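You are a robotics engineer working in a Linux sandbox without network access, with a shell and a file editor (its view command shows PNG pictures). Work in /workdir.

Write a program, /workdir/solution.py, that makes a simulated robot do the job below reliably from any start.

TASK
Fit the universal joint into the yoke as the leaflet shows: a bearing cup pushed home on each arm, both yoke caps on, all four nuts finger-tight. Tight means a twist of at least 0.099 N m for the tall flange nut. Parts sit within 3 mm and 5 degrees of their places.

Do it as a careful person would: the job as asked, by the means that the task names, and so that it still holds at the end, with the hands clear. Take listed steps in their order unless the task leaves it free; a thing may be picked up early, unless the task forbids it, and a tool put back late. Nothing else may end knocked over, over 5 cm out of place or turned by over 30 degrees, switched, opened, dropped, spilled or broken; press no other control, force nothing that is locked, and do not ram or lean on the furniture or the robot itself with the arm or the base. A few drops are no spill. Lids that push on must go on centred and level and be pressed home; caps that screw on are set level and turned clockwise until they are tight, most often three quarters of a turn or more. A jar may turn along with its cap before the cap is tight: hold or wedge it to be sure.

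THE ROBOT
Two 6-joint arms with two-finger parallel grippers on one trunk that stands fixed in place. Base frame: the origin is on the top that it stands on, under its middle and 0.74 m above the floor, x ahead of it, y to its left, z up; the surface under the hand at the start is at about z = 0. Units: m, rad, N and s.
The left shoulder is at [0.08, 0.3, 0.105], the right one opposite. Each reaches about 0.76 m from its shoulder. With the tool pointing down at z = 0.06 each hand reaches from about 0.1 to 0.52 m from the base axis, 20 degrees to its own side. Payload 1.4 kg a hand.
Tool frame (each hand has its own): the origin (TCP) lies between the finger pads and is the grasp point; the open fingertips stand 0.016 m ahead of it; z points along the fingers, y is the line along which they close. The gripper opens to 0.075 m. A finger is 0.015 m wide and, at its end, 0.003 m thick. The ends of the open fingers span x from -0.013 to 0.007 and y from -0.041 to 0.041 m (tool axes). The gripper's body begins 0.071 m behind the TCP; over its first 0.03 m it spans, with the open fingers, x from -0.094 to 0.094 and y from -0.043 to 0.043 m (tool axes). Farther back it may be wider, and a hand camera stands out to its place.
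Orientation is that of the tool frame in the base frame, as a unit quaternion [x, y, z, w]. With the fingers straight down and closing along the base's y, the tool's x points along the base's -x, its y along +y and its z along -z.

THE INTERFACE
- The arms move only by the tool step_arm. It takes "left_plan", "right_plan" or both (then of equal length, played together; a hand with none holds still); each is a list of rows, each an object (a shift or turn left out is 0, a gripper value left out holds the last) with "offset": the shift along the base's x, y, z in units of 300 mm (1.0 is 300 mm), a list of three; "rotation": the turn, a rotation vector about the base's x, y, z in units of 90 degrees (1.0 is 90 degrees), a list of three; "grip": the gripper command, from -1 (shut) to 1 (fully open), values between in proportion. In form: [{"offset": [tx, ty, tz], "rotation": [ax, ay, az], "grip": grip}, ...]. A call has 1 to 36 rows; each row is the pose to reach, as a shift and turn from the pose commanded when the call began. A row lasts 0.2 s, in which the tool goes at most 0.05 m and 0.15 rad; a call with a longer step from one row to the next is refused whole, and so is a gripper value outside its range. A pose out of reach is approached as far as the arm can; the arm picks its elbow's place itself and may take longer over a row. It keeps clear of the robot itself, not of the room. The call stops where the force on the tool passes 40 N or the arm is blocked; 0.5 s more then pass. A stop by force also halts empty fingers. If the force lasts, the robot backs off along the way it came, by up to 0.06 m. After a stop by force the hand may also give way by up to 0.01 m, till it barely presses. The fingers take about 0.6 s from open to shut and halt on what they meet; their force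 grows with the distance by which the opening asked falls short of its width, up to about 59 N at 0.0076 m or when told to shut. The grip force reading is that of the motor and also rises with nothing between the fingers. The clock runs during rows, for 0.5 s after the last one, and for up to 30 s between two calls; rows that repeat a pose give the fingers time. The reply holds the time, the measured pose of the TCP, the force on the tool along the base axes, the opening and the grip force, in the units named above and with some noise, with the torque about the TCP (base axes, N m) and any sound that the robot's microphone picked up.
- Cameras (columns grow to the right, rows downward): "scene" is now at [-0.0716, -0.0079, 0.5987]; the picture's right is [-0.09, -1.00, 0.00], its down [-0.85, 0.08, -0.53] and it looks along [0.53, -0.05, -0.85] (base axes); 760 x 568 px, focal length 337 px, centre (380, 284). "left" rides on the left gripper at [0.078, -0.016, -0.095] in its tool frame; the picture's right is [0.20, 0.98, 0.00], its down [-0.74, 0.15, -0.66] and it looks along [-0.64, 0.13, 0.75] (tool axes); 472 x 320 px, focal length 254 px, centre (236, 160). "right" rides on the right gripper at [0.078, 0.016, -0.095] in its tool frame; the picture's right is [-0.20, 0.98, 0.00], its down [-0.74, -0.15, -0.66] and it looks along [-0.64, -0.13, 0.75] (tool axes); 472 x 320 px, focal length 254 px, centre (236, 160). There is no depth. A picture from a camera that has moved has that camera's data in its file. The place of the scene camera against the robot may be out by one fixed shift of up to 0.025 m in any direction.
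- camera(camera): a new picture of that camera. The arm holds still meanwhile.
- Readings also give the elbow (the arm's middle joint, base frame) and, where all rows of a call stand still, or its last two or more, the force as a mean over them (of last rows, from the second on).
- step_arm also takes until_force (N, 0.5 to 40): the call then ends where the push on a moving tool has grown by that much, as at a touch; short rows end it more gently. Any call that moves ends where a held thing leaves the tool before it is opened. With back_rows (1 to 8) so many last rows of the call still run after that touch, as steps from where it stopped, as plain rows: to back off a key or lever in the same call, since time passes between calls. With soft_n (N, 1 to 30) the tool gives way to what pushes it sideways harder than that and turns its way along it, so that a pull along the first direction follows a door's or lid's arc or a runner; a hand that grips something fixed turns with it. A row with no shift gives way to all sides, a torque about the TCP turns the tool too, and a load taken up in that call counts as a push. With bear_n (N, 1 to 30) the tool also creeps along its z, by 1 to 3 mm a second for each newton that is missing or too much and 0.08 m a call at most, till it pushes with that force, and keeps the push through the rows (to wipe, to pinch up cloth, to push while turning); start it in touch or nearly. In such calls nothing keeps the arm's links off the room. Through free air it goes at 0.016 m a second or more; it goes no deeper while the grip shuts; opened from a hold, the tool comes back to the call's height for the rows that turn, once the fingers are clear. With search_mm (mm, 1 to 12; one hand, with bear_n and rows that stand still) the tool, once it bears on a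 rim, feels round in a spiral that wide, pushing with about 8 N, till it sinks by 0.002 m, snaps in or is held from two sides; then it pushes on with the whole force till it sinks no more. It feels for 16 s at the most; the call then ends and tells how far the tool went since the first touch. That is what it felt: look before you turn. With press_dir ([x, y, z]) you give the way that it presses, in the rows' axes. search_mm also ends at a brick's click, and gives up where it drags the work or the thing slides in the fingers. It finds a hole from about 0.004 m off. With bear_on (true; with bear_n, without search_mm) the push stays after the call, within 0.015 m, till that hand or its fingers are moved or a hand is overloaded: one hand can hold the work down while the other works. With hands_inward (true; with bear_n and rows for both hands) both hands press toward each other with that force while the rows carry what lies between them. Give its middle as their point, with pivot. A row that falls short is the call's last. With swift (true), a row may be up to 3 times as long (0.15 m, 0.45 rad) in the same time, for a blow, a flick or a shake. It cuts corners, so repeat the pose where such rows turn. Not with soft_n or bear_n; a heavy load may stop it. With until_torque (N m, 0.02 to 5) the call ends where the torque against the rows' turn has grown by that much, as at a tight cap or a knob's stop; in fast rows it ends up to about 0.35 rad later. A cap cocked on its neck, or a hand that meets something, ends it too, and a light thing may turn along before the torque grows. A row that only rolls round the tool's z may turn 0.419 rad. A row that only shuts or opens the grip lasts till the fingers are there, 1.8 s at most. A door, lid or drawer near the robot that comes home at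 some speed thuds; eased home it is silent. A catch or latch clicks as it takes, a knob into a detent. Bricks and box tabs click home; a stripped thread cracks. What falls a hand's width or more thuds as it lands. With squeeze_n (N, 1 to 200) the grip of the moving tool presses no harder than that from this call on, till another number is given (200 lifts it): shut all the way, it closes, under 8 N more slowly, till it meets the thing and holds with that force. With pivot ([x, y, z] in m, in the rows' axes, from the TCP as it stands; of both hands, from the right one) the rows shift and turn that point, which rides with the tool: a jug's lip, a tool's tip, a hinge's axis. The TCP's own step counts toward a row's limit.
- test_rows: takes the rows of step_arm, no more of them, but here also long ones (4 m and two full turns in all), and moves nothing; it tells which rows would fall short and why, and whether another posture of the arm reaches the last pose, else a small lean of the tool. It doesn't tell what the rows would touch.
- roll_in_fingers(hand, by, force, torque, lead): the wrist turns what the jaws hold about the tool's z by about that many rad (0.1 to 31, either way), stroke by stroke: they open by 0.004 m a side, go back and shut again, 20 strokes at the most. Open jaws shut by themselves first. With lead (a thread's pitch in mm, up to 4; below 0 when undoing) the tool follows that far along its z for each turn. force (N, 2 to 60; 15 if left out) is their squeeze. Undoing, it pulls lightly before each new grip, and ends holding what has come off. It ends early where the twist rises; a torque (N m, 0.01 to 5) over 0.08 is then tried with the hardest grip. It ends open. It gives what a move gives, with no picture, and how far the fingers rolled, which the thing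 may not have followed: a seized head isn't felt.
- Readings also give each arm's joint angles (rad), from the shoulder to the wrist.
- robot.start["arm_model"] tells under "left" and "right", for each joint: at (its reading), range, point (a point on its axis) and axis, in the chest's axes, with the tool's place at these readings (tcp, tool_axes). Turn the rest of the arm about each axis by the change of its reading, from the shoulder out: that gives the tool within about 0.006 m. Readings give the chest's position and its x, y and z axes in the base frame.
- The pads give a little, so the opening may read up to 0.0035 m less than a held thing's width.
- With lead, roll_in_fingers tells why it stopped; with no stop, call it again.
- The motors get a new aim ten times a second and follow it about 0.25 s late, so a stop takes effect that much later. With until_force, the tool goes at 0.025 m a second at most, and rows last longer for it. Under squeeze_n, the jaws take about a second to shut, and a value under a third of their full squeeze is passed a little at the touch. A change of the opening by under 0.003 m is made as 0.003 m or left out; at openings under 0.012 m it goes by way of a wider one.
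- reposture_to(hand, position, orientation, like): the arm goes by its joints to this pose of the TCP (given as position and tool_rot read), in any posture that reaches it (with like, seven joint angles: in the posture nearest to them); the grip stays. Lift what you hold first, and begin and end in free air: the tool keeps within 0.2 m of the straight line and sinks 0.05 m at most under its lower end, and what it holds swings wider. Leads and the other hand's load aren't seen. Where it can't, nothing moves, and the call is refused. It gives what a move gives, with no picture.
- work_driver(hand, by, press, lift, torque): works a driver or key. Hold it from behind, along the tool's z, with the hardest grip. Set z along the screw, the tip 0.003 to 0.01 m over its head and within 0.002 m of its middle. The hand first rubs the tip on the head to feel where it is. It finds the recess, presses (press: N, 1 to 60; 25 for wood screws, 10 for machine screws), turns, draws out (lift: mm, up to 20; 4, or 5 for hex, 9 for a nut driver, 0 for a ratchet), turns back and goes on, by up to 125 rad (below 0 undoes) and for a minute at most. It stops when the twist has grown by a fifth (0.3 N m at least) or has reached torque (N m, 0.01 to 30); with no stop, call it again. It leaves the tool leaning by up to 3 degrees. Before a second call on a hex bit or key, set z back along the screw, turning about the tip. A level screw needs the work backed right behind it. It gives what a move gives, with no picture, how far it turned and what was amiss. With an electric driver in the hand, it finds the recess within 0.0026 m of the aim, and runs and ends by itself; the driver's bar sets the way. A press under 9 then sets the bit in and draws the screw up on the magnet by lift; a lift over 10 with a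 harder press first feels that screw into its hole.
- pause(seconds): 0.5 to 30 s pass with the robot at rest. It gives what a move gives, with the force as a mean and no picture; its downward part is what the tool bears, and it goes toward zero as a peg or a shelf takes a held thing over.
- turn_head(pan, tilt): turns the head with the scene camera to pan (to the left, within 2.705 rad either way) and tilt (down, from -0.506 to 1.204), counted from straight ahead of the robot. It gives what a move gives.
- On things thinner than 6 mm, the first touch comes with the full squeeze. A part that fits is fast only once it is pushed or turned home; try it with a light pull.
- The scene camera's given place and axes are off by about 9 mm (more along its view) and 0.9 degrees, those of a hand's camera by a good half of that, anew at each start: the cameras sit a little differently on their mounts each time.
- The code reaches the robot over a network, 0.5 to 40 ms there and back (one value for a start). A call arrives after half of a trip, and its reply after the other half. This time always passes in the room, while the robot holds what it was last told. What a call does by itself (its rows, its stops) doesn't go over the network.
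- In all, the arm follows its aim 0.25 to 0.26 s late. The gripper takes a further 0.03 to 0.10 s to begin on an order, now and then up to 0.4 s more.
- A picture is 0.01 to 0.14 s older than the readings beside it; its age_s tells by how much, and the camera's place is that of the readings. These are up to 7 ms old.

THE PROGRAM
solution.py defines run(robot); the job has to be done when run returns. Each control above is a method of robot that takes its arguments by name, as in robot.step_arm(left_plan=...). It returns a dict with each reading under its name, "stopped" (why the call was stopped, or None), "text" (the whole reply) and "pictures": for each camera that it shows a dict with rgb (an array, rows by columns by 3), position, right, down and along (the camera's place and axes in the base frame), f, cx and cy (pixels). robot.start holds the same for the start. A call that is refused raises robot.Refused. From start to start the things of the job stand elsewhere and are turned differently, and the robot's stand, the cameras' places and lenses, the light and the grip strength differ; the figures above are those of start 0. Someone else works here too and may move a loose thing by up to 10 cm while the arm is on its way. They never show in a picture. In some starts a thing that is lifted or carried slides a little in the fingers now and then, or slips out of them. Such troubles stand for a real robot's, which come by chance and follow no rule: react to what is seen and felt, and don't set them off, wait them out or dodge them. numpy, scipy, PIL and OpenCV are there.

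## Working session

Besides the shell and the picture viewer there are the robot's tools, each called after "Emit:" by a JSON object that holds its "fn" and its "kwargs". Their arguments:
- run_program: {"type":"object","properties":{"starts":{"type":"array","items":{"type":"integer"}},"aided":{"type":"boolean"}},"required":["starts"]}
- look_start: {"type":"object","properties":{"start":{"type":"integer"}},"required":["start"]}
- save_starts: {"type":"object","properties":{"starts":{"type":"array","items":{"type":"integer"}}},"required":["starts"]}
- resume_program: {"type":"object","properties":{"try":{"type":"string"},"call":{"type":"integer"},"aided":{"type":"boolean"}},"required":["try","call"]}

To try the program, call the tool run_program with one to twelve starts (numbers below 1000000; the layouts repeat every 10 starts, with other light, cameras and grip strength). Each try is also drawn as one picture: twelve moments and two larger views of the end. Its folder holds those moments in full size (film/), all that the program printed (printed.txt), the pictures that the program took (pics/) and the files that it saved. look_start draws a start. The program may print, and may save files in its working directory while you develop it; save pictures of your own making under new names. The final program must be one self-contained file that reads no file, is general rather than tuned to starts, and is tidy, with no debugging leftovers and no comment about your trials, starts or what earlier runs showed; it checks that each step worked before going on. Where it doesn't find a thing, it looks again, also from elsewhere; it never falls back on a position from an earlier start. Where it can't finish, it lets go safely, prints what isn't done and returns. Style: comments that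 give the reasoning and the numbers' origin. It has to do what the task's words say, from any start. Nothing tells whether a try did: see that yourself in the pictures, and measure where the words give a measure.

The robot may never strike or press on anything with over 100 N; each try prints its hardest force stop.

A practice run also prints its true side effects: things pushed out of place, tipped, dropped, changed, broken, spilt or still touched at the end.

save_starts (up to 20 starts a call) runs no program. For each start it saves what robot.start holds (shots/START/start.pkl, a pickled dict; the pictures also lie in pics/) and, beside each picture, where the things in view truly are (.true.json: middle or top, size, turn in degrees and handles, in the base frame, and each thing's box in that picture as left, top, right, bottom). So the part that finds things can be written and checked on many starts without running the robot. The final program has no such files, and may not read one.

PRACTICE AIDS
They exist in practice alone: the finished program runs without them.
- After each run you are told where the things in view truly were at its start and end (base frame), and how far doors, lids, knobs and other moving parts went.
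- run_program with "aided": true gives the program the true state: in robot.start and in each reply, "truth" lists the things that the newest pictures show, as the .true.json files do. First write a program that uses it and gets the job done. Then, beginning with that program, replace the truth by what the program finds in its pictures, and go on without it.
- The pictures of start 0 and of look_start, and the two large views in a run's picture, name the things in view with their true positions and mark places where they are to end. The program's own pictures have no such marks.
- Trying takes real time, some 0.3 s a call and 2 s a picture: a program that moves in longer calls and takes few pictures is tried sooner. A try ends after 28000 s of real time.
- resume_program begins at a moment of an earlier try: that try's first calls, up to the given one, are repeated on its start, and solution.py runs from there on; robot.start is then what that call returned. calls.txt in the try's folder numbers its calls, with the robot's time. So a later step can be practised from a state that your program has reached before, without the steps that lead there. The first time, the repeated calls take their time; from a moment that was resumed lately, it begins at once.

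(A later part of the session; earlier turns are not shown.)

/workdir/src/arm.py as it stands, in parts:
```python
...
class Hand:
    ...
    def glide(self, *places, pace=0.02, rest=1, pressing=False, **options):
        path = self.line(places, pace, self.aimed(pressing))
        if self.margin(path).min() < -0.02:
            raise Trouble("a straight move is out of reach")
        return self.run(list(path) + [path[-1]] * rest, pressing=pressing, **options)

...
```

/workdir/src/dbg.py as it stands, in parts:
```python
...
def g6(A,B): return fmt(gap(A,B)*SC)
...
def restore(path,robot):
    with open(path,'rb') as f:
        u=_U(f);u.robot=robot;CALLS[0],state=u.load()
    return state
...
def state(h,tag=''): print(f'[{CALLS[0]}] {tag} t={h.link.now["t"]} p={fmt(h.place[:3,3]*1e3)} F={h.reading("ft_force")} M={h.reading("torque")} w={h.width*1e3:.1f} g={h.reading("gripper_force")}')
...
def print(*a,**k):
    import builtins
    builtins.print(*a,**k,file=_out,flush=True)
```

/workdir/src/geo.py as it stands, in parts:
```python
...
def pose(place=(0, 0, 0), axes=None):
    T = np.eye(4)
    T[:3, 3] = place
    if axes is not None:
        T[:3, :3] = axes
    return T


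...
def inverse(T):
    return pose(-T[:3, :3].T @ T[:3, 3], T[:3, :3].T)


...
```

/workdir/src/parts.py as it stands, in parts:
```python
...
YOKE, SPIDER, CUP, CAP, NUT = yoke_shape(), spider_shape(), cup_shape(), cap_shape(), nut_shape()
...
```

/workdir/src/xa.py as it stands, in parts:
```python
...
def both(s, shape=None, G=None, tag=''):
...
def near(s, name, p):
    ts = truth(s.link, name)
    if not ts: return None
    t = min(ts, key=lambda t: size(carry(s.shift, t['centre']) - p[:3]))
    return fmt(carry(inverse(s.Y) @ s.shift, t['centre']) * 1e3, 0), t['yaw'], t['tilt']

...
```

```bash
cd /workdir && cat src/arm.py
```

```text
# ---------------------------------------------------------------- arms

MOVING = [0, 1, 3, 4, 5, 6]     # the third of the seven joints listed is a dummy
LIMIT_BERTH = 0.05              # rad kept from a joint's end: the arm's aim lies about that far off


class Trouble(Exception):
    """A step did not go as planned."""


def hand_balls(width, mount, load=None):
    """The hand, and a load (shape, pose in the hand), as balls in the tool's frame: x, y, z, radius."""
    skin = np.vstack([FINGER_SKIN + width / 2 * EY, (FINGER_SKIN + width / 2 * EY) * [1, -1, 1]])
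    if load:
        skin = np.vstack([skin, carry(load[1], load[0].points[::max(1, len(load[0].points) // 50)])])
    camera, stalk = mount[:3, 3] - 0.009 * mount[:3, 2], np.array([-0.014, 0, -0.125])
    groups = [(skin, 0), (grid((-82, -44, -4), (-31, 0, 31), [-70]) * MM, 14),
              (grid((-62, -30, -2), np.array([-1, 1]) * (width / 2 / MM + 14), [-60]) * MM, 13),
              (grid([-44], [0], (-100, -135, -170, -205)) * MM, 36),
              (np.linspace(stalk, camera, 4)[1:3], 11), ([camera], 20)]
    return np.vstack([np.c_[points, np.full(len(points), radius * MM)] for points, radius in groups])


def hanging(yaw, pitch=0.0, roll=0.0):
    """Axes of a tool that points down, its camera looking toward yaw; pitch leans the fingers that way."""
    return turn(yaw * EZ) @ turn(-pitch * EY) @ turn(roll * EX) @ np.diag([-1.0, 1, -1])


class Chain:
    """An arm's geometry as the robot describes it. All methods take many postures at once."""

    def __init__(self, model, chest):
        self.zero, self.limits = np.array(model["at"])[MOVING], np.array(model["range"])[MOVING]
        self.points, self.axes = np.array(model["point"])[MOVING] + chest, unit(np.array(model["axis"])[MOVING])
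        u, _, v = np.linalg.svd(np.array(model["tool_axes"]).T)
        self.tip = pose(np.add(model["tcp"], chest), u @ v)
        self.cross = np.cross(np.eye(3), self.axes[:, None])
        self.base = self.points[0] * [1, 1, 0]

    def links(self, joints):
        """How each of the six links has moved from the described posture."""
        angles = (np.asarray(joints) - self.zero)[..., None, None]
        turns = np.eye(3) + np.sin(angles) * self.cross + (1 - np.cos(angles)) * (self.cross @ self.cross)
        moves = np.zeros(turns.shape[:-2] + (4, 4))
        moves[..., :3, :3], moves[..., 3, 3] = turns, 1
        moves[..., :3, 3] = self.points - (turns @ self.points[..., None])[..., 0]
        for k in range(1, 6):
            moves[..., k, :, :] = moves[..., k - 1, :, :] @ moves[..., k, :, :]
        return moves

    def tool(self, joints):
        return self.links(joints)[..., 5, :, :] @ self.tip

    def hinges(self, joints):
        """A point of each joint's axis, the axes, and the tool's pose."""
        moves = self.links(joints)
        turns = moves[..., :3, :3]
        return ((turns @ self.points[..., None])[..., 0] + moves[..., :3, 3], (turns @ self.axes[..., None])[..., 0],
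                moves[..., 5, :, :] @ self.tip)

    def levers(self, joints):
        """The moment of a unit weight at the wrist about each joint."""
        points, axes, _ = self.hinges(joints)
        return (np.cross(points[..., 5:, :] - points, -EZ) * axes).sum(-1)

    def solve(self, places, seed=None):
        """Joints for these tool poses with the elbow up; NaN where the arm is too short."""
        places = np.array(places, float).reshape(-1, 4, 4)
        joints = np.tile([0, 0.1, 1.9, 0.9, math.pi / 2, 0] if seed is None else seed, (len(places), 1))
        if seed is None:        # turn the base toward the wrist and the last joint toward the tool's yaw
            wrists = places[:, :3] @ inverse(self.tip) @ np.r_[self.points[5], 1] - self.base
            bearings = np.arctan2(wrists[:, 1], wrists[:, 0])
            joints[:, 0] = bearings * self.axes[0, 2]
            joints[:, 5] = wrap(np.arctan2(-places[:, 0, 1], places[:, 1, 1]) - bearings) * self.axes[5, 2]
        for _ in range(25):
            points, axes, tools = self.hinges(joints)
            misses = np.c_[places[:, :3, 3] - tools[:, :3, 3],
                           turn_vector(places[:, :3, :3] @ tools[:, :3, :3].transpose(0, 2, 1))]
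            if np.abs(misses).max() < 1e-6:
                break
            slopes = np.concatenate([np.cross(axes, tools[:, None, :3, 3] - points), axes], -1)
            steps = np.linalg.solve(slopes @ slopes.transpose(0, 2, 1) + 1e-5 * np.eye(6), slopes @ misses[..., None])[..., 0]
            joints += steps / np.maximum(1, np.abs(steps).max(1, keepdims=True) / 0.4)
        joints[np.abs(misses).max(1) > 2e-4] = np.nan
        return joints


class Link:
    """The robot, and its newest readings."""

    def __init__(self, robot):
        self.robot, self.now = robot, dict(robot.start)

    def do(self, control, **arguments):
        reply = getattr(self.robot, control)(**arguments)
        self.now.update(reply)
        return reply


class Hand:
    """One arm with its gripper and camera. Poses in and out are true ones, not the motors' readings."""

    def __init__(self, link, side):
        self.link, self.side = link, side
        self.chain = Chain(link.now["arm_model"][side], np.array(link.now["chest position"]))
        self.errors = np.zeros(12)      # each joint's offset, and its sag for each metre of lever
        self.play = np.zeros(6)         # what the last sighting showed beyond that, in the joints
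        self.sightings = []
        self.bench_tint = None
        self.grip, self.aim = 1.0, self.motors
        picture = Picture(link.now["pictures"][side])
        self.told_mount = inverse(self.read) @ picture.told
        self.mount = self.told_mount
        self.find_fingers(picture)

    def reading(self, name):
        return self.link.now[f"{self.side}_{name}"]

    @property
    def width(self):
        return self.reading("grip_width")

    @property
    def read(self):
        return pose(self.reading("position"), Rotation.from_quat(self.reading("tool_rot")).as_matrix())

    @property
    def motors(self):
        """The tool's pose is read more finely than the joints, so the joints are reckoned from it."""
        rough = np.array(self.reading("joint angles"))[MOVING]
        fine = self.chain.solve(self.read, rough)[0]
        return fine if np.abs(fine - rough).max() < 0.05 else rough

    def bend(self, joints, errors=None):
        errors = self.errors if errors is None else errors
        return errors[..., :6] + errors[..., 6:12] * self.chain.levers(joints)

    @property
    def joints(self):
        motors = self.motors
        return motors + self.bend(motors) + self.play

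    @property
    def place(self):
        return self.chain.tool(self.joints)

    def to_motors(self, joints):
        return joints - self.play - self.bend(joints - self.errors[:6])

    def margin(self, joints):
        """How far the motors stay from their limits; far below 0 where there is no posture."""
        motors = self.to_motors(joints)
        room = np.minimum(motors - self.chain.limits[:, 0], self.chain.limits[:, 1] - motors).min(-1)
        return np.nan_to_num(room, nan=-9.0)

    def fingers(self, width=None):
        width = self.width if width is None else width
        return [(FINGERS[side], pose(side * width / 2 * EY)) for side in (1, -1)]

    # ---- seeing

    def find_fingers(self, picture):
        """The fingers are in every picture: where they show tells how the camera truly sits."""
        picture.camera = self.told_mount
        starts = [pose(self.told_mount[:3, 2] * depth * MM) for depth in range(-12, 13, 4)]
        found = picture.search(self.fingers(), starts, 26, level=False)
        match = max((picture.fit(self.fingers(), start, np.eye(4), belief(4, 0.3), reaches=(6, 4, 3, 2, 2))
                     for _, start in found[:4]), key=lambda match: match.share)
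        if match.share > 0.7:
            self.mount = inverse(match.place) @ self.told_mount
        return match.share > 0.7

    def look(self):
        picture = Picture(self.link.do("camera", camera=self.side)["pictures"][self.side], self.bench_tint)
        self.bench_tint = picture.bench_tint
        picture.motors = self.motors
        picture.tool = self.place
        picture.camera = picture.tool @ self.mount
        picture.in_front = [(shape, inverse(self.mount) @ T) for shape, T in self.fingers()]
        return picture

    def calibrate(self, anchor):
        """Fit the joints' errors to the sightings of one level thing; gives that thing's better pose.

        Each sighting is (motors, the thing's pose in the tool's frame).
        """
        motors, seen = (np.array(column) for column in zip(*self.sightings))
        middle = pose(AXIS_HEIGHT * MM * EZ)
        # Offsets of a few degrees, sag of about one, and a camera known to a millimetre.
        spreads = np.r_[np.full(6, 3 * DEG), np.full(6, 3 * DEG), np.full(3, 0.7 * MM), np.full(3, 0.3 * DEG),
                        0.02, 0.02, 3 * DEG]

        def thing(x):
            return nudged(anchor, np.r_[x[18:20], 0, 0, 0, x[20]])

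        def misses(scaled):
            x = scaled * spreads
            places = self.chain.tool(motors + self.bend(motors, x)) @ nudged(np.eye(4), x[12:18]) @ seen @ middle
            target = thing(x) @ middle
            shifts, turns = places[:, :3, 3] - target[:3, 3], turn_vector(places[:, :3, :3] @ target[:3, :3].T)
            return np.r_[shifts.ravel() / (0.6 * MM), turns.ravel() / (0.3 * DEG), scaled]

        x = least_squares(misses, np.zeros(21), loss="soft_l1", f_scale=2).x * spreads
        self.errors, self.play = x[:12], np.zeros(6)
        self.misses = misses(x / spreads)
        return thing(x)

    def correct(self, picture, true, seen):
        """A fixed thing at its true pose showed as if at another: the hand is off by the difference."""
        shift = true @ inverse(seen)
        picture.tool, picture.camera = shift @ picture.tool, shift @ picture.camera
        joints = self.chain.solve(picture.tool, picture.motors)[0]
        if np.isfinite(joints).all():
            self.play = joints - picture.motors - self.bend(picture.motors)

    # ---- its own room

    def balls(self, joints, width=None, load=None):
        """Centres (for each posture) and radii of balls that stand for the fingers, a load, the hand and the arm."""
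        points, _, tools = self.chain.hinges(np.reshape(joints, (-1, 6)))
        local = hand_balls(self.width if width is None else width, self.mount, load)
        centres = local[:, :3] @ tools[:, :3, :3].transpose(0, 2, 1) + tools[:, None, :3, 3]
        links = [points[:, k] + share * (points[:, k + 1] - points[:, k]) for k in (1, 2) for share in (0.4, 0.6, 0.8, 1)]
        return np.concatenate([centres, np.stack(links, 1)], 1), np.r_[local[:, 3], np.full(len(links), 0.045)]

    # ---- moving

    def run(self, path, grip=None, pressing=False, **options):
        """Send rows through these postures; gives why the call ended early, or None.

        Rows count from the arm's own aim, which lies a little off where it stands. In free air that
        lag is kept, so each move takes out the miss of the one before. While pressing it must not
        add up, so then the rows count from the posture that was last aimed at.
        """
        here, rows = self.chain.tool(self.aim if pressing else self.motors), []
        motors = self.to_motors(np.array(path))
        if grip is not None:
            self.grip = grip
        for there in self.chain.tool(motors):
            step = gap(here, there)
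            rows.append({"offset": (step[:3] / 0.3).tolist(), "rotation": (step[3:] / (math.pi / 2)).tolist(),
                         "grip": self.grip})
        reply = self.link.do("step_arm", **{self.side + "_plan": rows}, **options)
        ending = reply["stopped"] or ("out of reach" if "out of reach" in reply["text"] else None)
        self.aim = self.motors if ending else motors[-1]
        return ending

    def aimed(self, pressing):
        return self.aim + self.bend(self.aim) + self.play if pressing else self.joints

    def line(self, places, pace, start):
        """Postures, a row apart, on straight lines through the poses."""
        poses, last = [], self.chain.tool(start)
        for place in places:
            step = gap(last, place)
            count = max(1, math.ceil(size(step[:3]) / pace), math.ceil(size(step[3:]) / 0.12))
            poses += [nudged(last, step * (k + 1) / count) for k in range(count)]
            last = place
        return self.chain.solve(poses, start)

    def glide(self, *places, pace=0.02, rest=1, pressing=False, **options):
        path = self.line(places, pace, self.aimed(pressing))
        if self.margin(path).min() < -0.02:
            raise Trouble("a straight move is out of reach")
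        return self.run(list(path) + [path[-1]] * rest, pressing=pressing, **options)

    def still(self, rows=1, **options):
        return self.run([self.aimed(True)] * rows, pressing=True, **options)

    def open_to(self, width, **options):
        """The grip command runs from -1 to 1 over the 75 mm of the opening."""
        return self.still(2, grip=float(np.clip(width / 0.0375 - 1, -1, 1)), **options)


class Room:
    """What the arms must keep clear of."""

    def __init__(self, hands):
        self.hands = hands
        self.things = []        # (shape, pose)

    def clearance(self, hand, joints, width=None, load=None, things=None):
        """The least distance from anything, for each posture."""
        centres, radii = hand.balls(joints, width, load)
        room = centres[..., 2].copy()
        for shape, place in self.things if things is None else things:
            near = np.linalg.norm(centres - place[:3, 3], axis=-1) - radii < shape.reach + 0.04
            if near.any():
                room[near] = np.minimum(room[near], shape.distance(carry(inverse(place), centres[near])))
        # Columns of the robot itself: the camera mast and the arms' feet.
        for foot, radius, top in [(np.zeros(3), 0.06, 0.05), (np.zeros(3), 0.04, 0.7)] + [
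                (other.chain.base, 0.06, 0.15) for other in self.hands]:
            beside = np.linalg.norm((centres - foot)[..., :2], axis=-1) - radius
            distance = np.hypot(np.maximum(beside, 0), np.maximum(centres[..., 2] - top, 0))
            own = slice(None, -8) if foot is hand.chain.base else slice(None)
            room[:, own] = np.minimum(room, distance)[:, own]
        room = (room - radii).min(1)
        for other in self.hands:
            if other is not hand:
                theirs, their_radii = other.balls(other.joints)
                mine, big = radii > 0.01, their_radii > 0.01
                apart = np.linalg.norm(centres[:, mine, None] - theirs[0, big], axis=-1)
                room = np.minimum(room, (apart - radii[mine, None] - their_radii[big]).min((1, 2)) - 0.06)
        return np.nan_to_num(room, nan=-1.0)

    def route(self, hand, goal, width=None, load=None, berth=0.016):
        """Postures close together, and their clearances, from where the hand is to the goal; or None.

        The shortest way through random postures near the straight one. A leg is only checked once a
        way uses it. Near the two ends it need not be clearer than they are.
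        """
        start, chance = hand.joints, np.random.default_rng(0)
        ends = hand.chain.tool(np.array([start, goal]))[:, :3, 3]
        ends_clear = self.clearance(hand, [start, goal], width, load)

        def spare(joints):
            clear = self.clearance(hand, joints, width, load)
            away = np.linalg.norm(hand.chain.tool(joints)[:, None, :3, 3] - ends, axis=-1)
            return clear, clear - np.minimum(berth, (ends_clear - MM + 0.12 * away).min(1))

        shares = np.clip(chance.uniform(-0.5, 1.5, (400, 1)), 0, 1)
        noise = chance.normal(size=(400, 6)) * [0.12, 0.35, 0.35, 0.3, 0.1, 0.1] * chance.uniform(0.1, 1.3, (400, 1))
        nodes = start + shares * (goal - start) + noise
        nodes = nodes[hand.margin(nodes) > LIMIT_BERTH]
        nodes = np.vstack([start, goal, nodes[spare(nodes)[1] > 0][:120]])
        marks = np.c_[nodes * [0.2, 0.15, 0.12, 0.08, 0.08, 0.05], hand.chain.tool(nodes)[:, :3, 3]]
        lengths = np.linalg.norm(marks[:, None] - marks, axis=-1)
        costs, legs = lengths * (1 + lengths) + 0.05, {}
        for _ in range(300):
            total, before = dijkstra(costs, indices=1, return_predecessors=True)
            if not np.isfinite(total[0]):
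                break
            a, way = 0, []
            while a != 1:
                b = before[a]
                if (a, b) not in legs:
                    joints = np.linspace(nodes[a], nodes[b], 2 + int(lengths[a, b] / 0.008))[1:]
                    clear, room = spare(joints)
                    if room.min() < 0:
                        costs[a, b] = costs[b, a] = 0       # no leg
                        break
                    legs[a, b] = joints, clear
                way.append(legs[a, b])
                a = b
            else:
                return tuple(np.concatenate(column) for column in zip(*way))
        return None

    def travel(self, hand, goal, width=None, load=None):
        """Go to a posture round all that is in the way, slowly where it is near."""
        way = self.route(hand, goal, None if width is None else max(width, hand.width), load)
        if way is None:
            raise Trouble("there is no clear way")
        joints, clear = way
        places, rows = hand.chain.tool(joints), []
        last = hand.place
        for k in range(len(joints) - 1):
            step = gap(last, places[k + 1])
            if size(step[:3]) > np.clip(clear[max(k - 3, 0):k + 5].min(), 0.012, 0.04) or size(step[3:]) > 0.125:
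                rows.append(joints[k])
                last = places[k]
        rows += [goal, goal]
        grip = None if width is None else width / 0.0375 - 1
        for first in range(0, len(rows), 36):
            ending = hand.run(rows[first:first + 36], grip, pressing=first > 0)
            if ending:
                raise Trouble(ending)
```

```bash
cd /workdir && cat src/dbg.py src/xa.py src/xb.py; cat tools/x.sh tools/mk.sh tools/env.py
```

```text
import pickle as _pk
def draw(pic,items,s=3,crop=None,rgb=None):
    im=cv2.resize(np.clip(pic.smooth,0,255).astype(np.uint8) if rgb is None else rgb,None,fx=s,fy=s,interpolation=cv2.INTER_CUBIC)
    cols=[(255,0,255),(0,255,255),(255,255,0),(255,80,0),(0,255,0)]
    for k,(shape,T) in enumerate(items):
        w,q,pixels,normals=pic.trace(shape,T,items[:k]+items[k+1:])
        for p,n in zip(pixels,normals):
            t=n[::-1]*[1,-1]*0.7
            a,b=((p+0.5-t)*s-0.5)*16,((p+0.5+t)*s-0.5)*16
            cv2.line(im,tuple(int(v) for v in a),tuple(int(v) for v in b),cols[k%5],1,cv2.LINE_AA,4)
    if crop: im=im[int(crop[1]*s):int(crop[3]*s),int(crop[0]*s):int(crop[2]*s)]
    return im
SC=np.array([1e3]*3+[180/np.pi]*3)
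def fmt(v,n=1): return '['+' '.join(f'{x:.{n}f}' for x in np.ravel(v))+']'
def g6(A,B): return fmt(gap(A,B)*SC)
def p6(T): return g6(np.eye(4),T)
# ---- checkpoints and logging for development
import io as _io,os as _os
class _P(_pk.Pickler):
    def persistent_id(s,o):
        if o is s.robot: return ('robot',)
        if isinstance(o,type) and globals().get(o.__name__) is o and o.__module__==__name__: return ('g',o.__name__)
        if isinstance(o,Shape):
            for k,v in globals().items():
                if v is o: return ('g',k)
            for k,v in FINGERS.items():
                if v is o: return ('f',k)
class _U(_pk.Unpickler):
    def persistent_load(s,i): return s.robot if i[0]=='robot' else globals()[i[1]] if i[0]=='g' else FINGERS[i[1]]
CALLS=[0];SHOTS=[]
def keep(name,state,robot):
    with open(f'ck_{name}.pkl','wb') as f:
        p=_P(f);p.robot=robot;p.dump((CALLS[0],state))
    print(f'== checkpoint {name} at call {CALLS[0]}')
def restore(path,robot):
    with open(path,'rb') as f:
        u=_U(f);u.robot=robot;CALLS[0],state=u.load()
    return state
_do=Link.do
def _logged(self,control,**k):
    r=_do(self,control,**k);CALLS[0]+=1
    if control=='camera': self.rgb=r['pictures'][k['camera']]['rgb']
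    else:
        extra=[l for l in r['text'].split('\n') if l and not l.startswith(('left_','right_','chest','head','t:','left joints allow','right joints allow'))]
        if extra or r['stopped']: print(f'   [{CALLS[0]}] {control}',r['stopped'],extra)
    return r
Link.do=_logged
def snap(pic,items,name='',s=2):
    im=draw(pic,items,s);cv2.putText(im,f'{CALLS[0]} {name}',(3,18),0,0.7,(255,255,0),2)
    cv2.imwrite(f'd{CALLS[0]:04d}.jpg',im[:,:,::-1],[1,90])
def truth(link,name): return [t for t in link.now.get('truth',[]) if name in t['name']]
def state(h,tag=''): print(f'[{CALLS[0]}] {tag} t={h.link.now["t"]} p={fmt(h.place[:3,3]*1e3)} F={h.reading("ft_force")} M={h.reading("torque")} w={h.width*1e3:.1f} g={h.reading("gripper_force")}')
_out=open('log.txt','w') if __name__!='__main__' else None
def print(*a,**k):
    import builtins
    builtins.print(*a,**k,file=_out,flush=True)


def blobs(mask, least=4):
    count, _, stats, centres = cv2.connectedComponentsWithStats(mask.astype(np.uint8))
    return [(centres[k], stats[k, 4]) for k in range(1, count) if stats[k, 4] >= least]

def flat(xy, z, yaw): return pose([xy[0], xy[1], z], turn(yaw * EZ))
def yaw_of(T): return heading(T[:3, 0])
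AX = pose(0.066 * EZ)

def find_yoke(pic):
    best = []
    for centre, area in blobs(pic.like('yellow', 1.3) > 0.4, 30):
        p = pic.on_level(centre, (AXIS_HEIGHT - 12) * MM)
        if size(p[:2]) > 0.9: continue
        best += pic.search(single(YOKE), [flat(p, 0, a * DEG) for a in range(-90, 90, 6)], 8)[:1]
    best.sort(key=lambda r: -r[0])
    T = best[0][1]
    m = pic.fit(single(YOKE), T, T, belief([20, 20, 0.1], [0.1, 0.1, 10]))
    return m.place, best[0][0], m.share

def view(hand, target, yaw, pitch, dist, up):
    R = hanging(yaw * DEG, pitch * DEG)
    ray = hand.mount[:3, :3] @ unit([0, -math.tan(up * DEG), 1])
    return pose(target - R @ (hand.mount[:3, 3] + ray * dist), R)

def bearing(hand, p): return heading(np.asarray(p)[:3] - hand.chain.base)

def sight_yoke(hand, pic, Y, rough=False, others=(), extra=()):
    pieces = single(YOKE) + list(extra)
    start = Y
    if rough:
        res = pic.search(pieces, [pose(pic.camera[:3, 2] * d * MM) @ Y @ spin(a * DEG * EZ) for d in (-20, -10, 0, 10, 20) for a in (-6, 0, 6)], 70, others, level=False)
        ms = [pic.fit(pieces, T, Y, belief(20, 4), others, reaches=(10, 8, 6, 4, 3, 2, 2)) for _, T in res[:3]]
        return max(ms, key=lambda m: m.share)
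    return pic.fit(pieces, start, Y, belief(3, 1), others, reaches=(7, 5, 3, 2, 2))

class S: pass

def go(s, T, width=None, load=None):
    h = s.h; q = h.chain.solve(T)[0]
    s.room.things = [(YOKE, s.Y)] + [(a, s.Y @ b) for a, b in s.fixed] + s.furniture + [(a, b) for a, b in s.loose]
    print(f'[{CALLS[0]}] go margin {h.margin(q):.2f} clear {s.room.clearance(h, q, width, load)[0]*1e3:.1f}')
    if h.margin(q) < 0.02: raise Trouble('reach')
    s.room.travel(h, q, width, load)

def true_pose(t, s=None):
    T = flat(t['centre'], t['centre'][2], t['yaw'] * DEG)
    if 'cup' in t['name']: T = T @ spin(math.pi / 2 * EZ)
    if 'board' in t['name'] or 'leaflet' in t['name']: T[2, 3] = 0
    return T if s is None else s.shift @ T

def setup(robot, true_yoke):
    s = S(); s.link = Link(robot); s.h = h = Hand(s.link, 'right'); s.l = Hand(s.link, 'left')
    s.room = Room([s.h, s.l]); s.fixed = []; s.loose = []
    s.truth0 = robot.start['truth']
    pic = Picture(robot.start['pictures']['scene'])
    s.Y, score, share = find_yoke(pic); print('yoke', p6(s.Y), score, share)
    s.furniture = [(sh, true_pose(t)) for n, sh in (('board', BOARD), ('joint leaflet', LEAFLET)) for t in s.truth0 if n in t['name']]
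    b = bearing(h, s.Y[:3, 3]) / DEG
    for k, (yaw, pitch, dist, up) in enumerate([(0, 25, 0.22, 18), (-45, 10, 0.2, 18), (-85, 20, 0.2, 20), (-40, 35, 0.19, 22), (0, 0, 0.18, 18), (0, 50, 0.27, 22), (45, 30, 0.2, 22), (95, 5, 0.19, 18)]):
        T = view(h, s.Y[:3, 3] + 0.06 * EZ, b + yaw, pitch, dist, up)
        if h.margin(h.chain.solve(T))[0] < 0.05 or s.room.clearance(h, h.chain.solve(T))[0] < 0.005: continue
        go(s, T)
        pic = h.look()
        m = sight_yoke(h, pic, s.Y, rough=k < 3)
        print(k, 'share', round(m.share, 2), m.count, g6(s.Y @ AX, m.place @ AX))
        snap(pic, [(YOKE, m.place)], 'cal')
        if m.share > 0.55:
            h.sightings.append((pic.motors, inverse(pic.tool) @ m.place))
            s.Y = h.calibrate(s.Y)
    print('errors', fmt(h.errors / DEG), 'Y', p6(s.Y))
    s.shift = pose(np.r_[s.Y[:2, 3] - true_yoke, 0])
    s.furniture = [(a, s.shift @ b) for a, b in s.furniture]
    s.loose = [(sh, true_pose(t, s)) for n, sh in (('spider', SPIDER), ('cup', CUP), ('cap', CAP), ('nut', NUT)) for t in s.truth0 if n in t['name']]
    return s

def take(s, shape, k=0):
    i = [i for i, (a, b) in enumerate(s.loose) if a is shape][k]
    return s.loose.pop(i)[1]

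def locate(h, shape, T, radius=40, yaws=(0,), others=(), spread=None):
    pic = h.look()
    res = pic.search(single(shape), [pose(T[:3, 3], turn(a * DEG * EZ) @ T[:3, :3]) for a in yaws], radius, others)
    m = pic.fit(single(shape), res[0][1], res[0][1], belief([5, 5, 0.5], [0.4, 0.4, 10]) if spread is None else spread, others)
    print(f'[{CALLS[0]}] locate score {res[0][0]:.2f} share {m.share:.2f} n {m.count}', g6(T, m.place))
    snap(pic, [(shape, m.place)], 'locate')
    return m.place

def held(h, pic, shape, G, others=()):
    T = pic.tool @ G
    m = pic.fit(single(shape), T, T, belief([2, 0.5, 2], [3, 6, 3], pic.tool[:3, :3]), others, reaches=(6, 4, 3, 2, 2))
    G2 = inverse(pic.tool) @ m.place
    return G2, m

def both(s, shape=None, G=None, tag=''):
    h = s.h; pic = h.look()
    m = sight_yoke(h, pic, s.Y, others=[(shape, pic.tool @ G)] if shape else (), extra=s.fixed)
    g = g6(s.Y @ AX, m.place @ AX)
    if m.share > 0.4: h.correct(pic, s.Y, m.place)
    items = [(YOKE, s.Y)] + [(a, s.Y @ b) for a, b in s.fixed]
    txt = ''
    if shape:
        G2, m2 = held(h, pic, shape, G, items)
        txt = f'held {m2.share:.2f} n {m2.count} {g6(G, G2)}'
        G = G2; items.append((shape, pic.tool @ G))
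    print(f'[{CALLS[0]}] {tag} yoke {m.share:.2f} n {m.count} {g} {txt}')
    snap(pic, items, tag)
    return G

def corner_grasp(yaw, pitch, corner):
    """the pad's front corner at this place (mm) in the part's frame"""
    R = hanging(yaw, pitch * DEG)
    return pose((np.array(corner) - R @ [7, 0, 15.8]) * MM, R)

def best(s, Ts, width, load=None):
    h = s.h; s.room.things = [(YOKE, s.Y)] + s.furniture + [(a, b) for a, b in s.loose]
    Ts = np.array(Ts); q = h.chain.solve(Ts.reshape(-1, 4, 4))
    v = np.minimum(h.margin(q) / 0.3, s.room.clearance(h, q, width, load) / 0.005).reshape(len(Ts), -1).min(1)
    print('best', fmt(v, 2)); return int(v.argmax())

def reach(s, shape, P, A, width, heights=(40, 15, 0, 0), yaws=(0,)):
    h = s.h
    go(s, pose(heights[0] * MM * EZ) @ P @ A, width)
    P = locate(h, shape, P, 40, yaws)
    for z in heights[1:]:
        h.glide(pose(z * MM * EZ) @ P @ A, rest=2, pace=0.012)
        P = locate(h, shape, P, 8)
        print('  miss', g6(P @ A, h.place))
    return P

def seat_spider(s):
    h = s.h; link = s.link
    P = take(s, SPIDER)
    As = [spin((k + 0.5) * math.pi / 2 * EZ) @ corner_grasp(0, 40, (-1, 0, 3)) for k in range(4)]
    A = As[best(s, [P @ A for A in As], 0.05)]
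    P = reach(s, SPIDER, P, A, 0.05, yaws=(-4, 0, 4))
    h.open_to(0, squeeze_n=35); state(h, 'closed')
    G = inverse(h.place) @ P
    h.glide(pose(0.03 * EZ) @ h.place); state(h, 'lifted')
    pic = h.look(); G2, m = held(h, pic, SPIDER, G); print(m.share, g6(G, G2)); G = G2
    seats = [s.Y @ pose(0.066 * EZ, turn(k * math.pi / 2 * EZ)) for k in range(4)]
    seat = seats[best(s, [[T @ inverse(G), pose(0.04 * EZ) @ T @ inverse(G)] for T in seats], 0.04)]
    go(s, pose(0.04 * EZ) @ seat @ inverse(G), load=(SPIDER, G))
    G = both(s, SPIDER, G, tag='over')
    for z in (18, 14, 14, 3, -2):
        h.glide(pose(z * MM * EZ) @ seat @ inverse(G), rest=2, pace=0.01)
        G = both(s, SPIDER, G, tag=f'z{z}'); print('  miss', g6(seat, h.place @ G), near(s, 'spider', seat[:3, 3]))
    h.open_to(0.042)
    h.glide(pose(0.035 * EZ) @ h.place)
    s.fixed = [(SPIDER, AX)]
    both(s, tag='done'); print(near(s, 'spider', seat[:3, 3]))

def near(s, name, p):
    ts = truth(s.link, name)
    if not ts: return None
    t = min(ts, key=lambda t: size(carry(s.shift, t['centre']) - p[:3]))
    return fmt(carry(inverse(s.Y) @ s.shift, t['centre']) * 1e3, 0), t['yaw'], t['tilt']

def grab(s, shape, C, A, width, force=35, **k):
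    h = s.h
    C = reach(s, shape, C, A, width, **k)
    h.open_to(0, squeeze_n=force); state(h, 'closed')
    G = inverse(h.place) @ C
    h.glide(pose(0.03 * EZ) @ h.place); state(h, 'lifted')
    pic = h.look(); G, m = held(h, pic, shape, G); snap(pic, [(shape, pic.tool @ G)], 'held'); print(m.share, g6(inverse(A), G))
    return G

def push_pose(lean, twist):
    """closed fingers behind the cup, in the cup's frame"""
    R = hanging(0, lean * DEG) @ turn(twist * DEG * EZ)
    tips = grid((-7, 7), (-2.5, 2.5), [15.8]) @ R.T
    front = tips[tips[:, 0] > tips[:, 0].max() - 0.5].mean(0)
    return pose((np.array([-CUP_HALF, 0, 0]) - front) * MM, R)

def cup_seat(s, k): return s.Y @ AX @ spin(k * math.pi / 2 * EZ) @ pose([0.0322, 0, 0], turn(math.pi * EZ))
def yo(s, T): return g6(np.eye(4), inverse(s.Y) @ T)
def run(robot):
    s = restore('/workdir/runs/016_start9/ck_on.pkl', robot); h = s.h; link = s.link
    seat, G = s.seat, s.G
    out = lambda d, up=0.2: seat @ pose([-d * MM, 0, up * MM]) @ inverse(G)
    def rep(tag):
        state(h); G2 = both(s, CUP, G, tag=tag)
        print('   miss', tag, g6(np.eye(4), inverse(seat) @ h.place @ G2), near(s, 'cup', seat[:3, 3]), near(s, 'spider', seat[:3, 3]))
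    h.glide(out(0), pace=0.004); rep('in')
    for f in (8, 14, 20, 28):
        h.still(8, bear_n=f, press_dir=list(seat[:3, 0])); rep(f'f{f}')
        print(link.now['text'].split('\n')[-3:])
    for k in range(7):
        h.glide(seat @ pose([-0.007, 0, 0]) @ inverse(seat) @ h.place, pace=0.003); rep('pull')
        if (inverse(seat) @ h.place @ G)[0, 3] < -0.005: break
    keep('on', s, robot)
cd /workdir; tools/mk.sh src/geo.py src/parts.py src/vision.py src/arm.py src/dbg.py src/xa.py src/xb.py
#!/bin/bash
# mk.sh a.py b.py ... -> solution.py
cat "$@" > /workdir/solution.py; python3 -m py_compile /workdir/solution.py
import sys,pickle,json,time,glob;sys.path.insert(0,'/workdir/tools')
from sheet import sheet
import os
for _m in ('geo','parts','vision','arm','dbg'):
    if os.path.exists(f'/workdir/src/{_m}.py'): exec(compile(open(f'/workdir/src/{_m}.py').read(),f'/workdir/src/{_m}.py','exec'))
np.set_printoptions(linewidth=200,suppress=True)
```

View /workdir/start0/pics/000_scene.png

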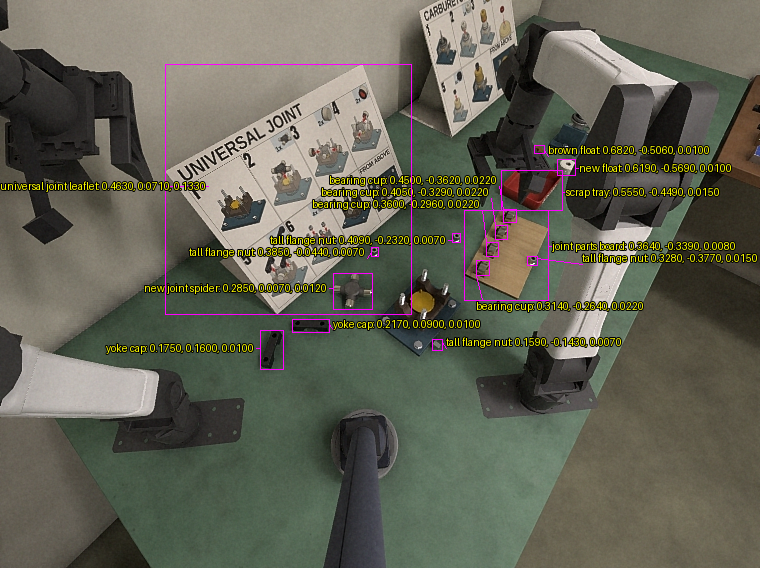

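```bash
cd /workdir && cat runs/017_start9/log.txt | tail -60; ls runs/017_start9 runs/017_start9/film; tail -30 runs/017_start9/calls.txt; cat shots/9/pics/000_scene.true.json | head -c 3000
```

```text
[145]  t=136.7 p=[244.3 -146.1 79.4] F=[-2.8, -2.0, -3.1] M=[0.0, 0.08, 0.0] w=25.9 g=50.6
[146] in yoke 0.88 n 228 [1.2 -1.1 0.5 -0.0 -0.2 -0.3] held 0.86 n 58 [-0.1 -0.0 0.0 -0.1 -1.3 -0.4]
   miss in [-5.9 0.4 -1.4 -0.1 -0.3 0.5] ('[-1 -40 67]', -89.0, 87) ('[-1 -0 66]', 0.0, 0)
[147]  t=139.0 p=[252.0 -145.3 78.6] F=[-9.1, -0.7, 0.3] M=[0.04, -0.2, -0.09] w=25.9 g=50.8
[148] f8 yoke 0.93 n 243 [0.4 0.3 -0.2 0.0 -0.1 -0.1] held 0.88 n 59 [0.0 0.1 -0.3 -0.2 -2.7 -0.5]
   miss f8 [1.7 0.3 -1.8 0.4 0.8 0.9] ('[-1 -33 66]', -88.0, 86) ('[-1 1 66]', 0.0, 0)
['taken']
[149]  t=141.2 p=[254.1 -145.9 78.0] F=[-12.4, 1.7, 5.7] M=[0.07, -0.21, -0.11] w=25.9 g=50.6
[150] f14 yoke 0.90 n 244 [1.2 0.1 -0.1 0.0 -0.2 0.1] held 0.81 n 58 [0.3 0.3 -1.9 -0.2 -4.8 -0.7]
   miss f14 [1.2 0.4 -1.5 1.0 3.1 1.7] ('[0 -32 66]', -88.0, 88) ('[-1 1 66]', 0.0, 0)
['taken']
[151]  t=143.4 p=[255.8 -145.5 77.7] F=[-18.8, 2.9, 7.2] M=[0.14, -0.14, -0.17] w=25.8 g=51.2
[152] f20 yoke 0.85 n 264 [1.0 0.6 0.5 0.2 -0.3 -0.1] held 0.95 n 56 [0.4 0.3 -2.7 -0.2 -10.5 -1.1]
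   miss f20 [1.5 0.3 -2.0 1.7 2.9 1.9] ('[0 -32 66]', -88.0, 89) ('[0 1 66]', 0.0, 0)
['taken']
[153]  t=145.7 p=[259.3 -145.9 77.5] F=[-27.5, 4.7, 1.0] M=[0.12, -0.17, -0.25] w=25.9 g=50.5
[154] f28 yoke 0.80 n 286 [1.8 -0.1 0.5 0.1 -0.5 -0.1] held 0.46 n 37 [1.3 0.0 0.1 -0.1 -7.4 -0.5]
   miss f28 [1.6 0.6 -5.5 2.5 13.5 1.0] ('[-1 -31 66]', -89.0, 88) ('[0 2 66]', -2.0, 0)
['taken']
[155]  t=147.1 p=[256.7 -145.7 77.1] F=[-13.5, 5.5, 5.7] M=[0.24, 0.31, -0.19] w=25.9 g=51.2
[156] pull yoke 0.79 n 286 [-0.6 0.2 0.0 0.1 0.0 0.1] held 0.96 n 52 [0.6 0.3 -2.8 -0.1 -16.8 -1.1]
   miss pull [2.3 0.7 -2.6 2.7 3.2 1.6] ('[-1 -31 66]', -89.0, 89) ('[0 1 66]', -2.0, 0)
[157]  t=148.5 p=[256.2 -145.8 76.6] F=[-11.0, 5.6, 5.9] M=[0.27, 0.42, -0.16] w=25.9 g=51.3
[158] pull yoke 0.80 n 285 [-0.7 0.0 -0.1 -0.2 0.1 -0.0] held 0.93 n 46 [0.5 0.3 -2.7 -0.1 -16.7 -1.1]
   miss pull [2.3 0.7 -3.0 2.4 1.6 2.0] ('[-1 -32 65]', -88.0, 91) ('[0 1 66]', -1.0, 1)
[159]  t=149.9 p=[256.3 -146.0 76.5] F=[-12.2, 5.8, 5.8] M=[0.21, 0.37, -0.1] w=25.9 g=50.9
[160] pull yoke 0.82 n 283 [-0.3 -0.1 0.1 -0.0 0.1 -0.0] held 0.93 n 44 [0.6 0.3 -2.8 -0.1 -16.8 -1.2]
   miss pull [2.2 0.6 -3.2 2.3 0.2 2.1] ('[-1 -32 65]', -88.0, 92) ('[0 1 66]', -1.0, 2)
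[161]  t=151.4 p=[255.7 -146.2 75.9] F=[-9.6, 4.9, 5.5] M=[0.23, 0.39, -0.01] w=25.9 g=50.9
[162] pull yoke 0.83 n 284 [-0.3 0.1 -0.1 0.1 0.1 0.1] held 0.91 n 45 [0.6 0.3 -2.8 -0.1 -16.6 -1.0]
   miss pull [2.0 0.3 -3.4 2.2 -1.3 2.2] ('[0 -32 65]', -88.0, 94) ('[0 1 67]', -1.0, 3)
[163]  t=152.8 p=[255.0 -146.6 75.7] F=[-7.1, 4.9, 3.9] M=[0.24, 0.4, 0.02] w=25.9 g=50.8
[164] pull yoke 0.79 n 278 [-0.5 -0.2 -0.1 -0.1 0.0 -0.0] held 0.94 n 49 [0.6 0.3 -2.8 -0.1 -16.2 -1.1]
   miss pull [1.8 -0.0 -3.5 1.8 -2.6 2.7] ('[0 -32 64]', -88.0, 95) ('[0 1 67]', 0.0, 4)
[165]  t=154.2 p=[254.9 -146.9 75.4] F=[-6.7, 4.4, 3.6] M=[0.22, 0.33, 0.05] w=25.9 g=51.0
[166] pull yoke 0.80 n 269 [-0.1 -0.0 0.1 -0.0 0.1 0.1] held 0.92 n 51 [0.7 0.3 -2.8 -0.1 -16.1 -1.1]
   miss pull [1.6 -0.5 -3.9 1.5 -4.0 2.8] ('[0 -32 64]', -87.0, 97) ('[0 1 67]', 0.0, 6)
[167]  t=155.6 p=[254.1 -147.3 75.3] F=[-5.8, 3.1, 1.1] M=[0.2, 0.28, 0.04] w=25.9 g=51.2
[168] pull yoke 0.81 n 265 [-0.3 -0.2 -0.1 -0.0 0.2 -0.1] held 0.96 n 54 [0.7 0.3 -2.9 -0.1 -15.9 -1.3]
   miss pull [1.3 -0.9 -3.7 1.1 -5.4 2.8] ('[1 -32 64]', -88.0, 98) ('[0 -0 67]', 1.0, 6)
== checkpoint on at call 168
runs/017_start9:
calls.txt
ck_on.pkl
d0146.jpg
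d0148.jpg
d0150.jpg
d0152.jpg
d0154.jpg
d0156.jpg
d0158.jpg
d0160.jpg
d0162.jpg
d0164.jpg
d0166.jpg
d0168.jpg
film
film.png
log.txt
pics
printed.txt
solution.py

runs/017_start9/film:
00_88s.png
01_93s.png
02_99s.png
03_105s.png
04_115s.png
05_122s.png
06_122s.png
07_129s.png
08_137s.png
09_146s.png
10_154s.png
11_156s.png
139 132.5 s step_arm
140 132.6 s camera
141 133.9 s step_arm
142 134.0 s camera
143 135.4 s step_arm
144 135.4 s camera
145 136.7 s step_arm
146 136.8 s camera
147 139.0 s step_arm
148 139.0 s camera
149 141.2 s step_arm
150 141.2 s camera
151 143.4 s step_arm
152 143.5 s camera
153 145.7 s step_arm
154 145.7 s camera
155 147.1 s step_arm
156 147.1 s camera
157 148.5 s step_arm
158 148.6 s camera
159 149.9 s step_arm
160 150.0 s camera
161 151.4 s step_arm
162 151.4 s camera
163 152.8 s step_arm
164 152.8 s camera
165 154.2 s step_arm
166 154.3 s camera
167 155.6 s step_arm
168 155.7 s camera
{"time_s": 0.0, "things": [{"name": "new joint spider", "centre": [0.357, -0.038, 0.012], "size": [0.077, 0.077, 0.024], "yaw": 80.0, "tilt": 0, "foot_top_z": [0.0, 0.024], "box": [284, 262, 326, 298]}, {"name": "bearing cup", "centre": [0.305, -0.289, 0.022], "size": [0.027, 0.027, 0.017], "yaw": -86.0, "tilt": 90, "foot_top_z": [0.008, 0.035], "box": [426, 247, 442, 263]}, {"name": "bearing cup", "centre": [0.309, -0.345, 0.022], "size": [0.027, 0.027, 0.017], "yaw": -86.0, "tilt": 90, "foot_top_z": [0.008, 0.035], "box": [450, 237, 465, 252]}, {"name": "bearing cup", "centre": [0.314, -0.401, 0.022], "size": [0.027, 0.027, 0.017], "yaw": -86.0, "tilt": 90, "foot_top_z": [0.008, 0.035], "box": [473, 227, 488, 242]}, {"name": "yoke cap", "centre": [0.409, 0.051, 0.01], "size": [0.066, 0.016, 0.019], "yaw": 40.0, "tilt": 0, "foot_top_z": [0.0, 0.019], "box": [237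, 263, 271, 286]}, {"name": "yoke cap", "centre": [0.182, 0.176, 0.01], "size": [0.066, 0.016, 0.019], "yaw": 135.0, "tilt": 0, "foot_top_z": [0.0, 0.019], "box": [187, 387, 225, 432]}, {"name": "tall flange nut", "centre": [0.199, -0.201, 0.007], "size": [0.016, 0.016, 0.013], "yaw": -51.0, "tilt": 0, "foot_top_z": [0.0, 0.013], "box": [411, 313, 420, 324]}, {"name": "tall flange nut", "centre": [0.132, -0.164, 0.007], "size": [0.016, 0.016, 0.013], "yaw": 67.0, "tilt": 0, "foot_top_z": [0.0, 0.013], "box": [409, 352, 418, 364]}, {"name": "tall flange nut", "centre": [0.352, -0.221, 0.007], "size": [0.016, 0.016, 0.013], "yaw": -88.0, "tilt": 0, "foot_top_z": [0.0, 0.013], "box": [389, 249, 396, 258]}, {"name": "joint parts board", "centre": [0.28, -0.376, 0.008], "size": [0.216, 0.116, 0.015], "yaw": -86.0, "tilt": 0, "foot_top_z": [0.0, 0.015], "box": [416, 220, 499, 300]}, {"name": "universal joint leaflet", "centre": [0.589, -0.161, 0.133], "size": [0.42, 0.193, 0.265], "yaw": -83.0, "tilt": 0, "foot_top_z": [0.0, 0.265], "box": [180, 34, 426, 252]}, {"name": "scrap tray", "centre": [0.275, -0.61, 0.015], "size": [0.13, 0.1, 0.03], "yaw": -90.0, "tilt": 0, "foot_top_z": [0.0, 0.03], "box": [554, 192, 617, 248]}]}
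```

```bash
cd /workdir && cat > src/xb.py <<'EOF'
def yo(s, T): return g6(np.eye(4), inverse(s.Y) @ T)
def run(robot):
    s = restore('/workdir/runs/017_start9/ck_on.pkl', robot); h = s.h; link = s.link
    seat, G = s.seat, s.G
    def rep(tag):
        state(h); G2 = both(s, CUP, G, tag=tag)
        print('   miss', tag, g6(np.eye(4), inverse(seat) @ h.place @ G2), near(s, 'cup', seat[:3, 3]), near(s, 'spider', seat[:3, 3]))
    for k in range(8):
        h.glide(pose([0,0,0.001 if k<3 else 0]) @ seat @ pose([-0.007, 0, 0]) @ inverse(seat) @ h.place, pace=0.003); rep('pull')
        if (inverse(seat) @ h.place @ G)[0, 3] < -0.008: break
    print(link.now['text'])
EOF
bash tools/x.sh
```

```text
(no output)
```

Emit:
{"fn": "resume_program", "kwargs": {"try": "runs/017_start9", "call": 168, "aided": true}}

```text
start 9: the program ran to its end; ended at 167 s after 16 calls; force stops 0; side effects: uj cup1 is still touched; picture: runs/018_start9/film.png
truly, at the start (base frame, m): new joint spider middle [0.357, -0.038, 0.012], turned 80.0 degrees; bearing cup middle [0.305, -0.289, 0.022], turned -86.0 degrees; bearing cup middle [0.309, -0.345, 0.022], turned -86.0 degrees; bearing cup middle [0.314, -0.401, 0.022], turned -86.0 degrees; yoke cap middle [0.409, 0.051, 0.01], turned 40.0 degrees; yoke cap middle [0.182, 0.176, 0.01], turned 135.0 degrees; tall flange nut middle [0.199, -0.201, 0.007], turned -51.0 degrees; tall flange nut middle [0.132, -0.164, 0.007], turned 67.0 degrees; tall flange nut middle [0.352, -0.221, 0.007], turned -88.0 degrees; joint parts board middle [0.28, -0.376, 0.008], turned -86.0 degrees; universal joint leaflet middle [0.589, -0.161, 0.133], turned -83.0 degrees; scrap tray middle [0.275, -0.61, 0.015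], turned -90.0 degrees
truly, at the end (base frame, m): new joint spider middle [0.272, -0.145, 0.071], turned 1.0 degrees; bearing cup middle [0.238, -0.146, 0.074], turned -89.0 degrees; bearing cup middle [0.314, -0.401, 0.022], turned -86.0 degrees; yoke cap middle [0.409, 0.051, 0.01], turned 40.0 degrees; yoke cap middle [0.182, 0.176, 0.01], turned 135.0 degrees; tall flange nut middle [0.199, -0.201, 0.007], turned -51.0 degrees; tall flange nut middle [0.155, -0.44, 0.007], turned 170.0 degrees; tall flange nut middle [0.132, -0.164, 0.007], turned 67.0 degrees; joint parts board middle [0.28, -0.376, 0.008], turned -86.0 degrees; universal joint leaflet middle [0.589, -0.161, 0.133], turned -83.0 degrees
```

```bash
cd /workdir && cat runs/018_start9/log.txt; cat runs/018_start9/printed.txt | tail
```

```text
[169]  t=157.0 p=[253.5 -147.7 75.7] F=[-2.6, 3.0, -2.7] M=[0.08, 0.39, 0.05] w=25.8 g=50.6
[170] pull yoke 0.78 n 266 [-0.3 -0.1 0.2 -0.0 0.1 0.1] held 0.90 n 52 [0.6 0.2 -2.7 -0.2 -14.7 -1.3]
   miss pull [1.3 -1.4 -3.6 0.6 -6.0 2.5] ('[1 -33 64]', -88.0, 98) ('[1 -0 67]', 1.0, 5)
[171]  t=158.4 p=[253.0 -147.2 75.9] F=[-1.6, 3.1, -3.3] M=[0.03, 0.3, 0.02] w=25.8 g=50.6
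[172] pull yoke 0.84 n 261 [-0.6 0.1 -0.5 -0.0 -0.0 0.1] held 0.97 n 59 [0.8 0.2 -2.7 -0.2 -12.6 -1.3]
   miss pull [1.3 -1.1 -2.5 0.3 -5.3 2.2] ('[1 -33 65]', -88.0, 98) ('[0 -0 67]', 1.0, 4)
[173]  t=159.9 p=[253.1 -147.0 78.7] F=[-1.7, 1.0, -3.3] M=[0.13, 0.24, -0.01] w=25.8 g=51.3
[174] pull yoke 0.80 n 261 [-0.5 -0.2 0.1 -0.0 0.0 0.0] held 0.88 n 59 [1.1 0.3 -2.9 -0.3 -8.6 -1.2]
   miss pull [1.3 -0.9 -0.1 -0.1 -3.2 2.1] ('[1 -32 67]', -88.0, 95) ('[0 1 68]', 0.0, 1)
[175]  t=161.3 p=[252.8 -147.6 80.2] F=[1.2, 2.4, -2.4] M=[0.06, 0.24, 0.0] w=25.8 g=50.7
[176] pull yoke 0.80 n 267 [-0.2 -0.3 -0.2 -0.0 0.1 0.0] held 0.83 n 58 [0.8 0.2 -2.2 -0.3 -5.0 -1.0]
   miss pull [1.5 -1.3 1.2 -0.3 -1.2 1.8] ('[1 -33 69]', -88.0, 94) ('[1 1 68]', 1.0, 1)
[177]  t=162.8 p=[251.7 -146.5 81.5] F=[3.3, 2.5, -2.4] M=[0.02, 0.23, 0.02] w=25.6 g=51.1
[178] pull yoke 0.83 n 280 [-0.8 1.1 -0.0 -0.0 0.0 0.2] held 0.77 n 57 [0.6 0.0 -1.3 -0.3 -4.4 -0.9]
   miss pull [2.1 -1.9 1.8 -0.6 -2.1 1.2] ('[1 -33 70]', -89.0, 90) ('[1 1 67]', 1.0, 6)
[179]  t=164.2 p=[251.3 -147.2 82.5] F=[3.6, 0.9, -1.7] M=[0.04, 0.15, 0.03] w=25.5 g=51.1
[180] pull yoke 0.84 n 276 [-0.5 -0.2 -0.4 -0.1 0.1 0.0] held 0.82 n 57 [0.7 0.1 -1.6 -0.3 -1.3 -0.7]
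   miss pull [1.4 -1.3 3.6 -0.5 -0.9 0.8] ('[1 -33 71]', -88.0, 88) ('[0 -0 68]', 1.0, 8)
[181]  t=165.6 p=[249.3 -146.2 83.5] F=[4.8, 2.0, -2.1] M=[0.04, 0.13, 0.02] w=25.5 g=51.2
[182] pull yoke 0.88 n 261 [-0.7 -0.0 0.0 -0.0 0.1 0.0] held 0.82 n 57 [0.8 0.1 -1.7 -0.3 -0.7 -0.7]
   miss pull [-0.2 -0.6 4.3 -0.5 -1.3 0.5] ('[0 -35 72]', -89.0, 88) ('[0 -1 69]', 1.0, 8)
[183]  t=167.1 p=[247.2 -146.4 84.9] F=[5.6, 2.0, -1.8] M=[-0.04, 0.02, 0.07] w=25.3 g=51.0
[184] pull yoke 0.87 n 263 [-0.4 0.2 -0.3 0.1 0.2 0.1] held 0.82 n 57 [0.8 0.0 -1.7 -0.3 -0.5 -0.8]
   miss pull [-2.3 -0.9 6.2 -0.5 -2.5 0.3] ('[1 -37 74]', -89.0, 89) ('[0 -3 71]', 1.0, 7)
taken
```

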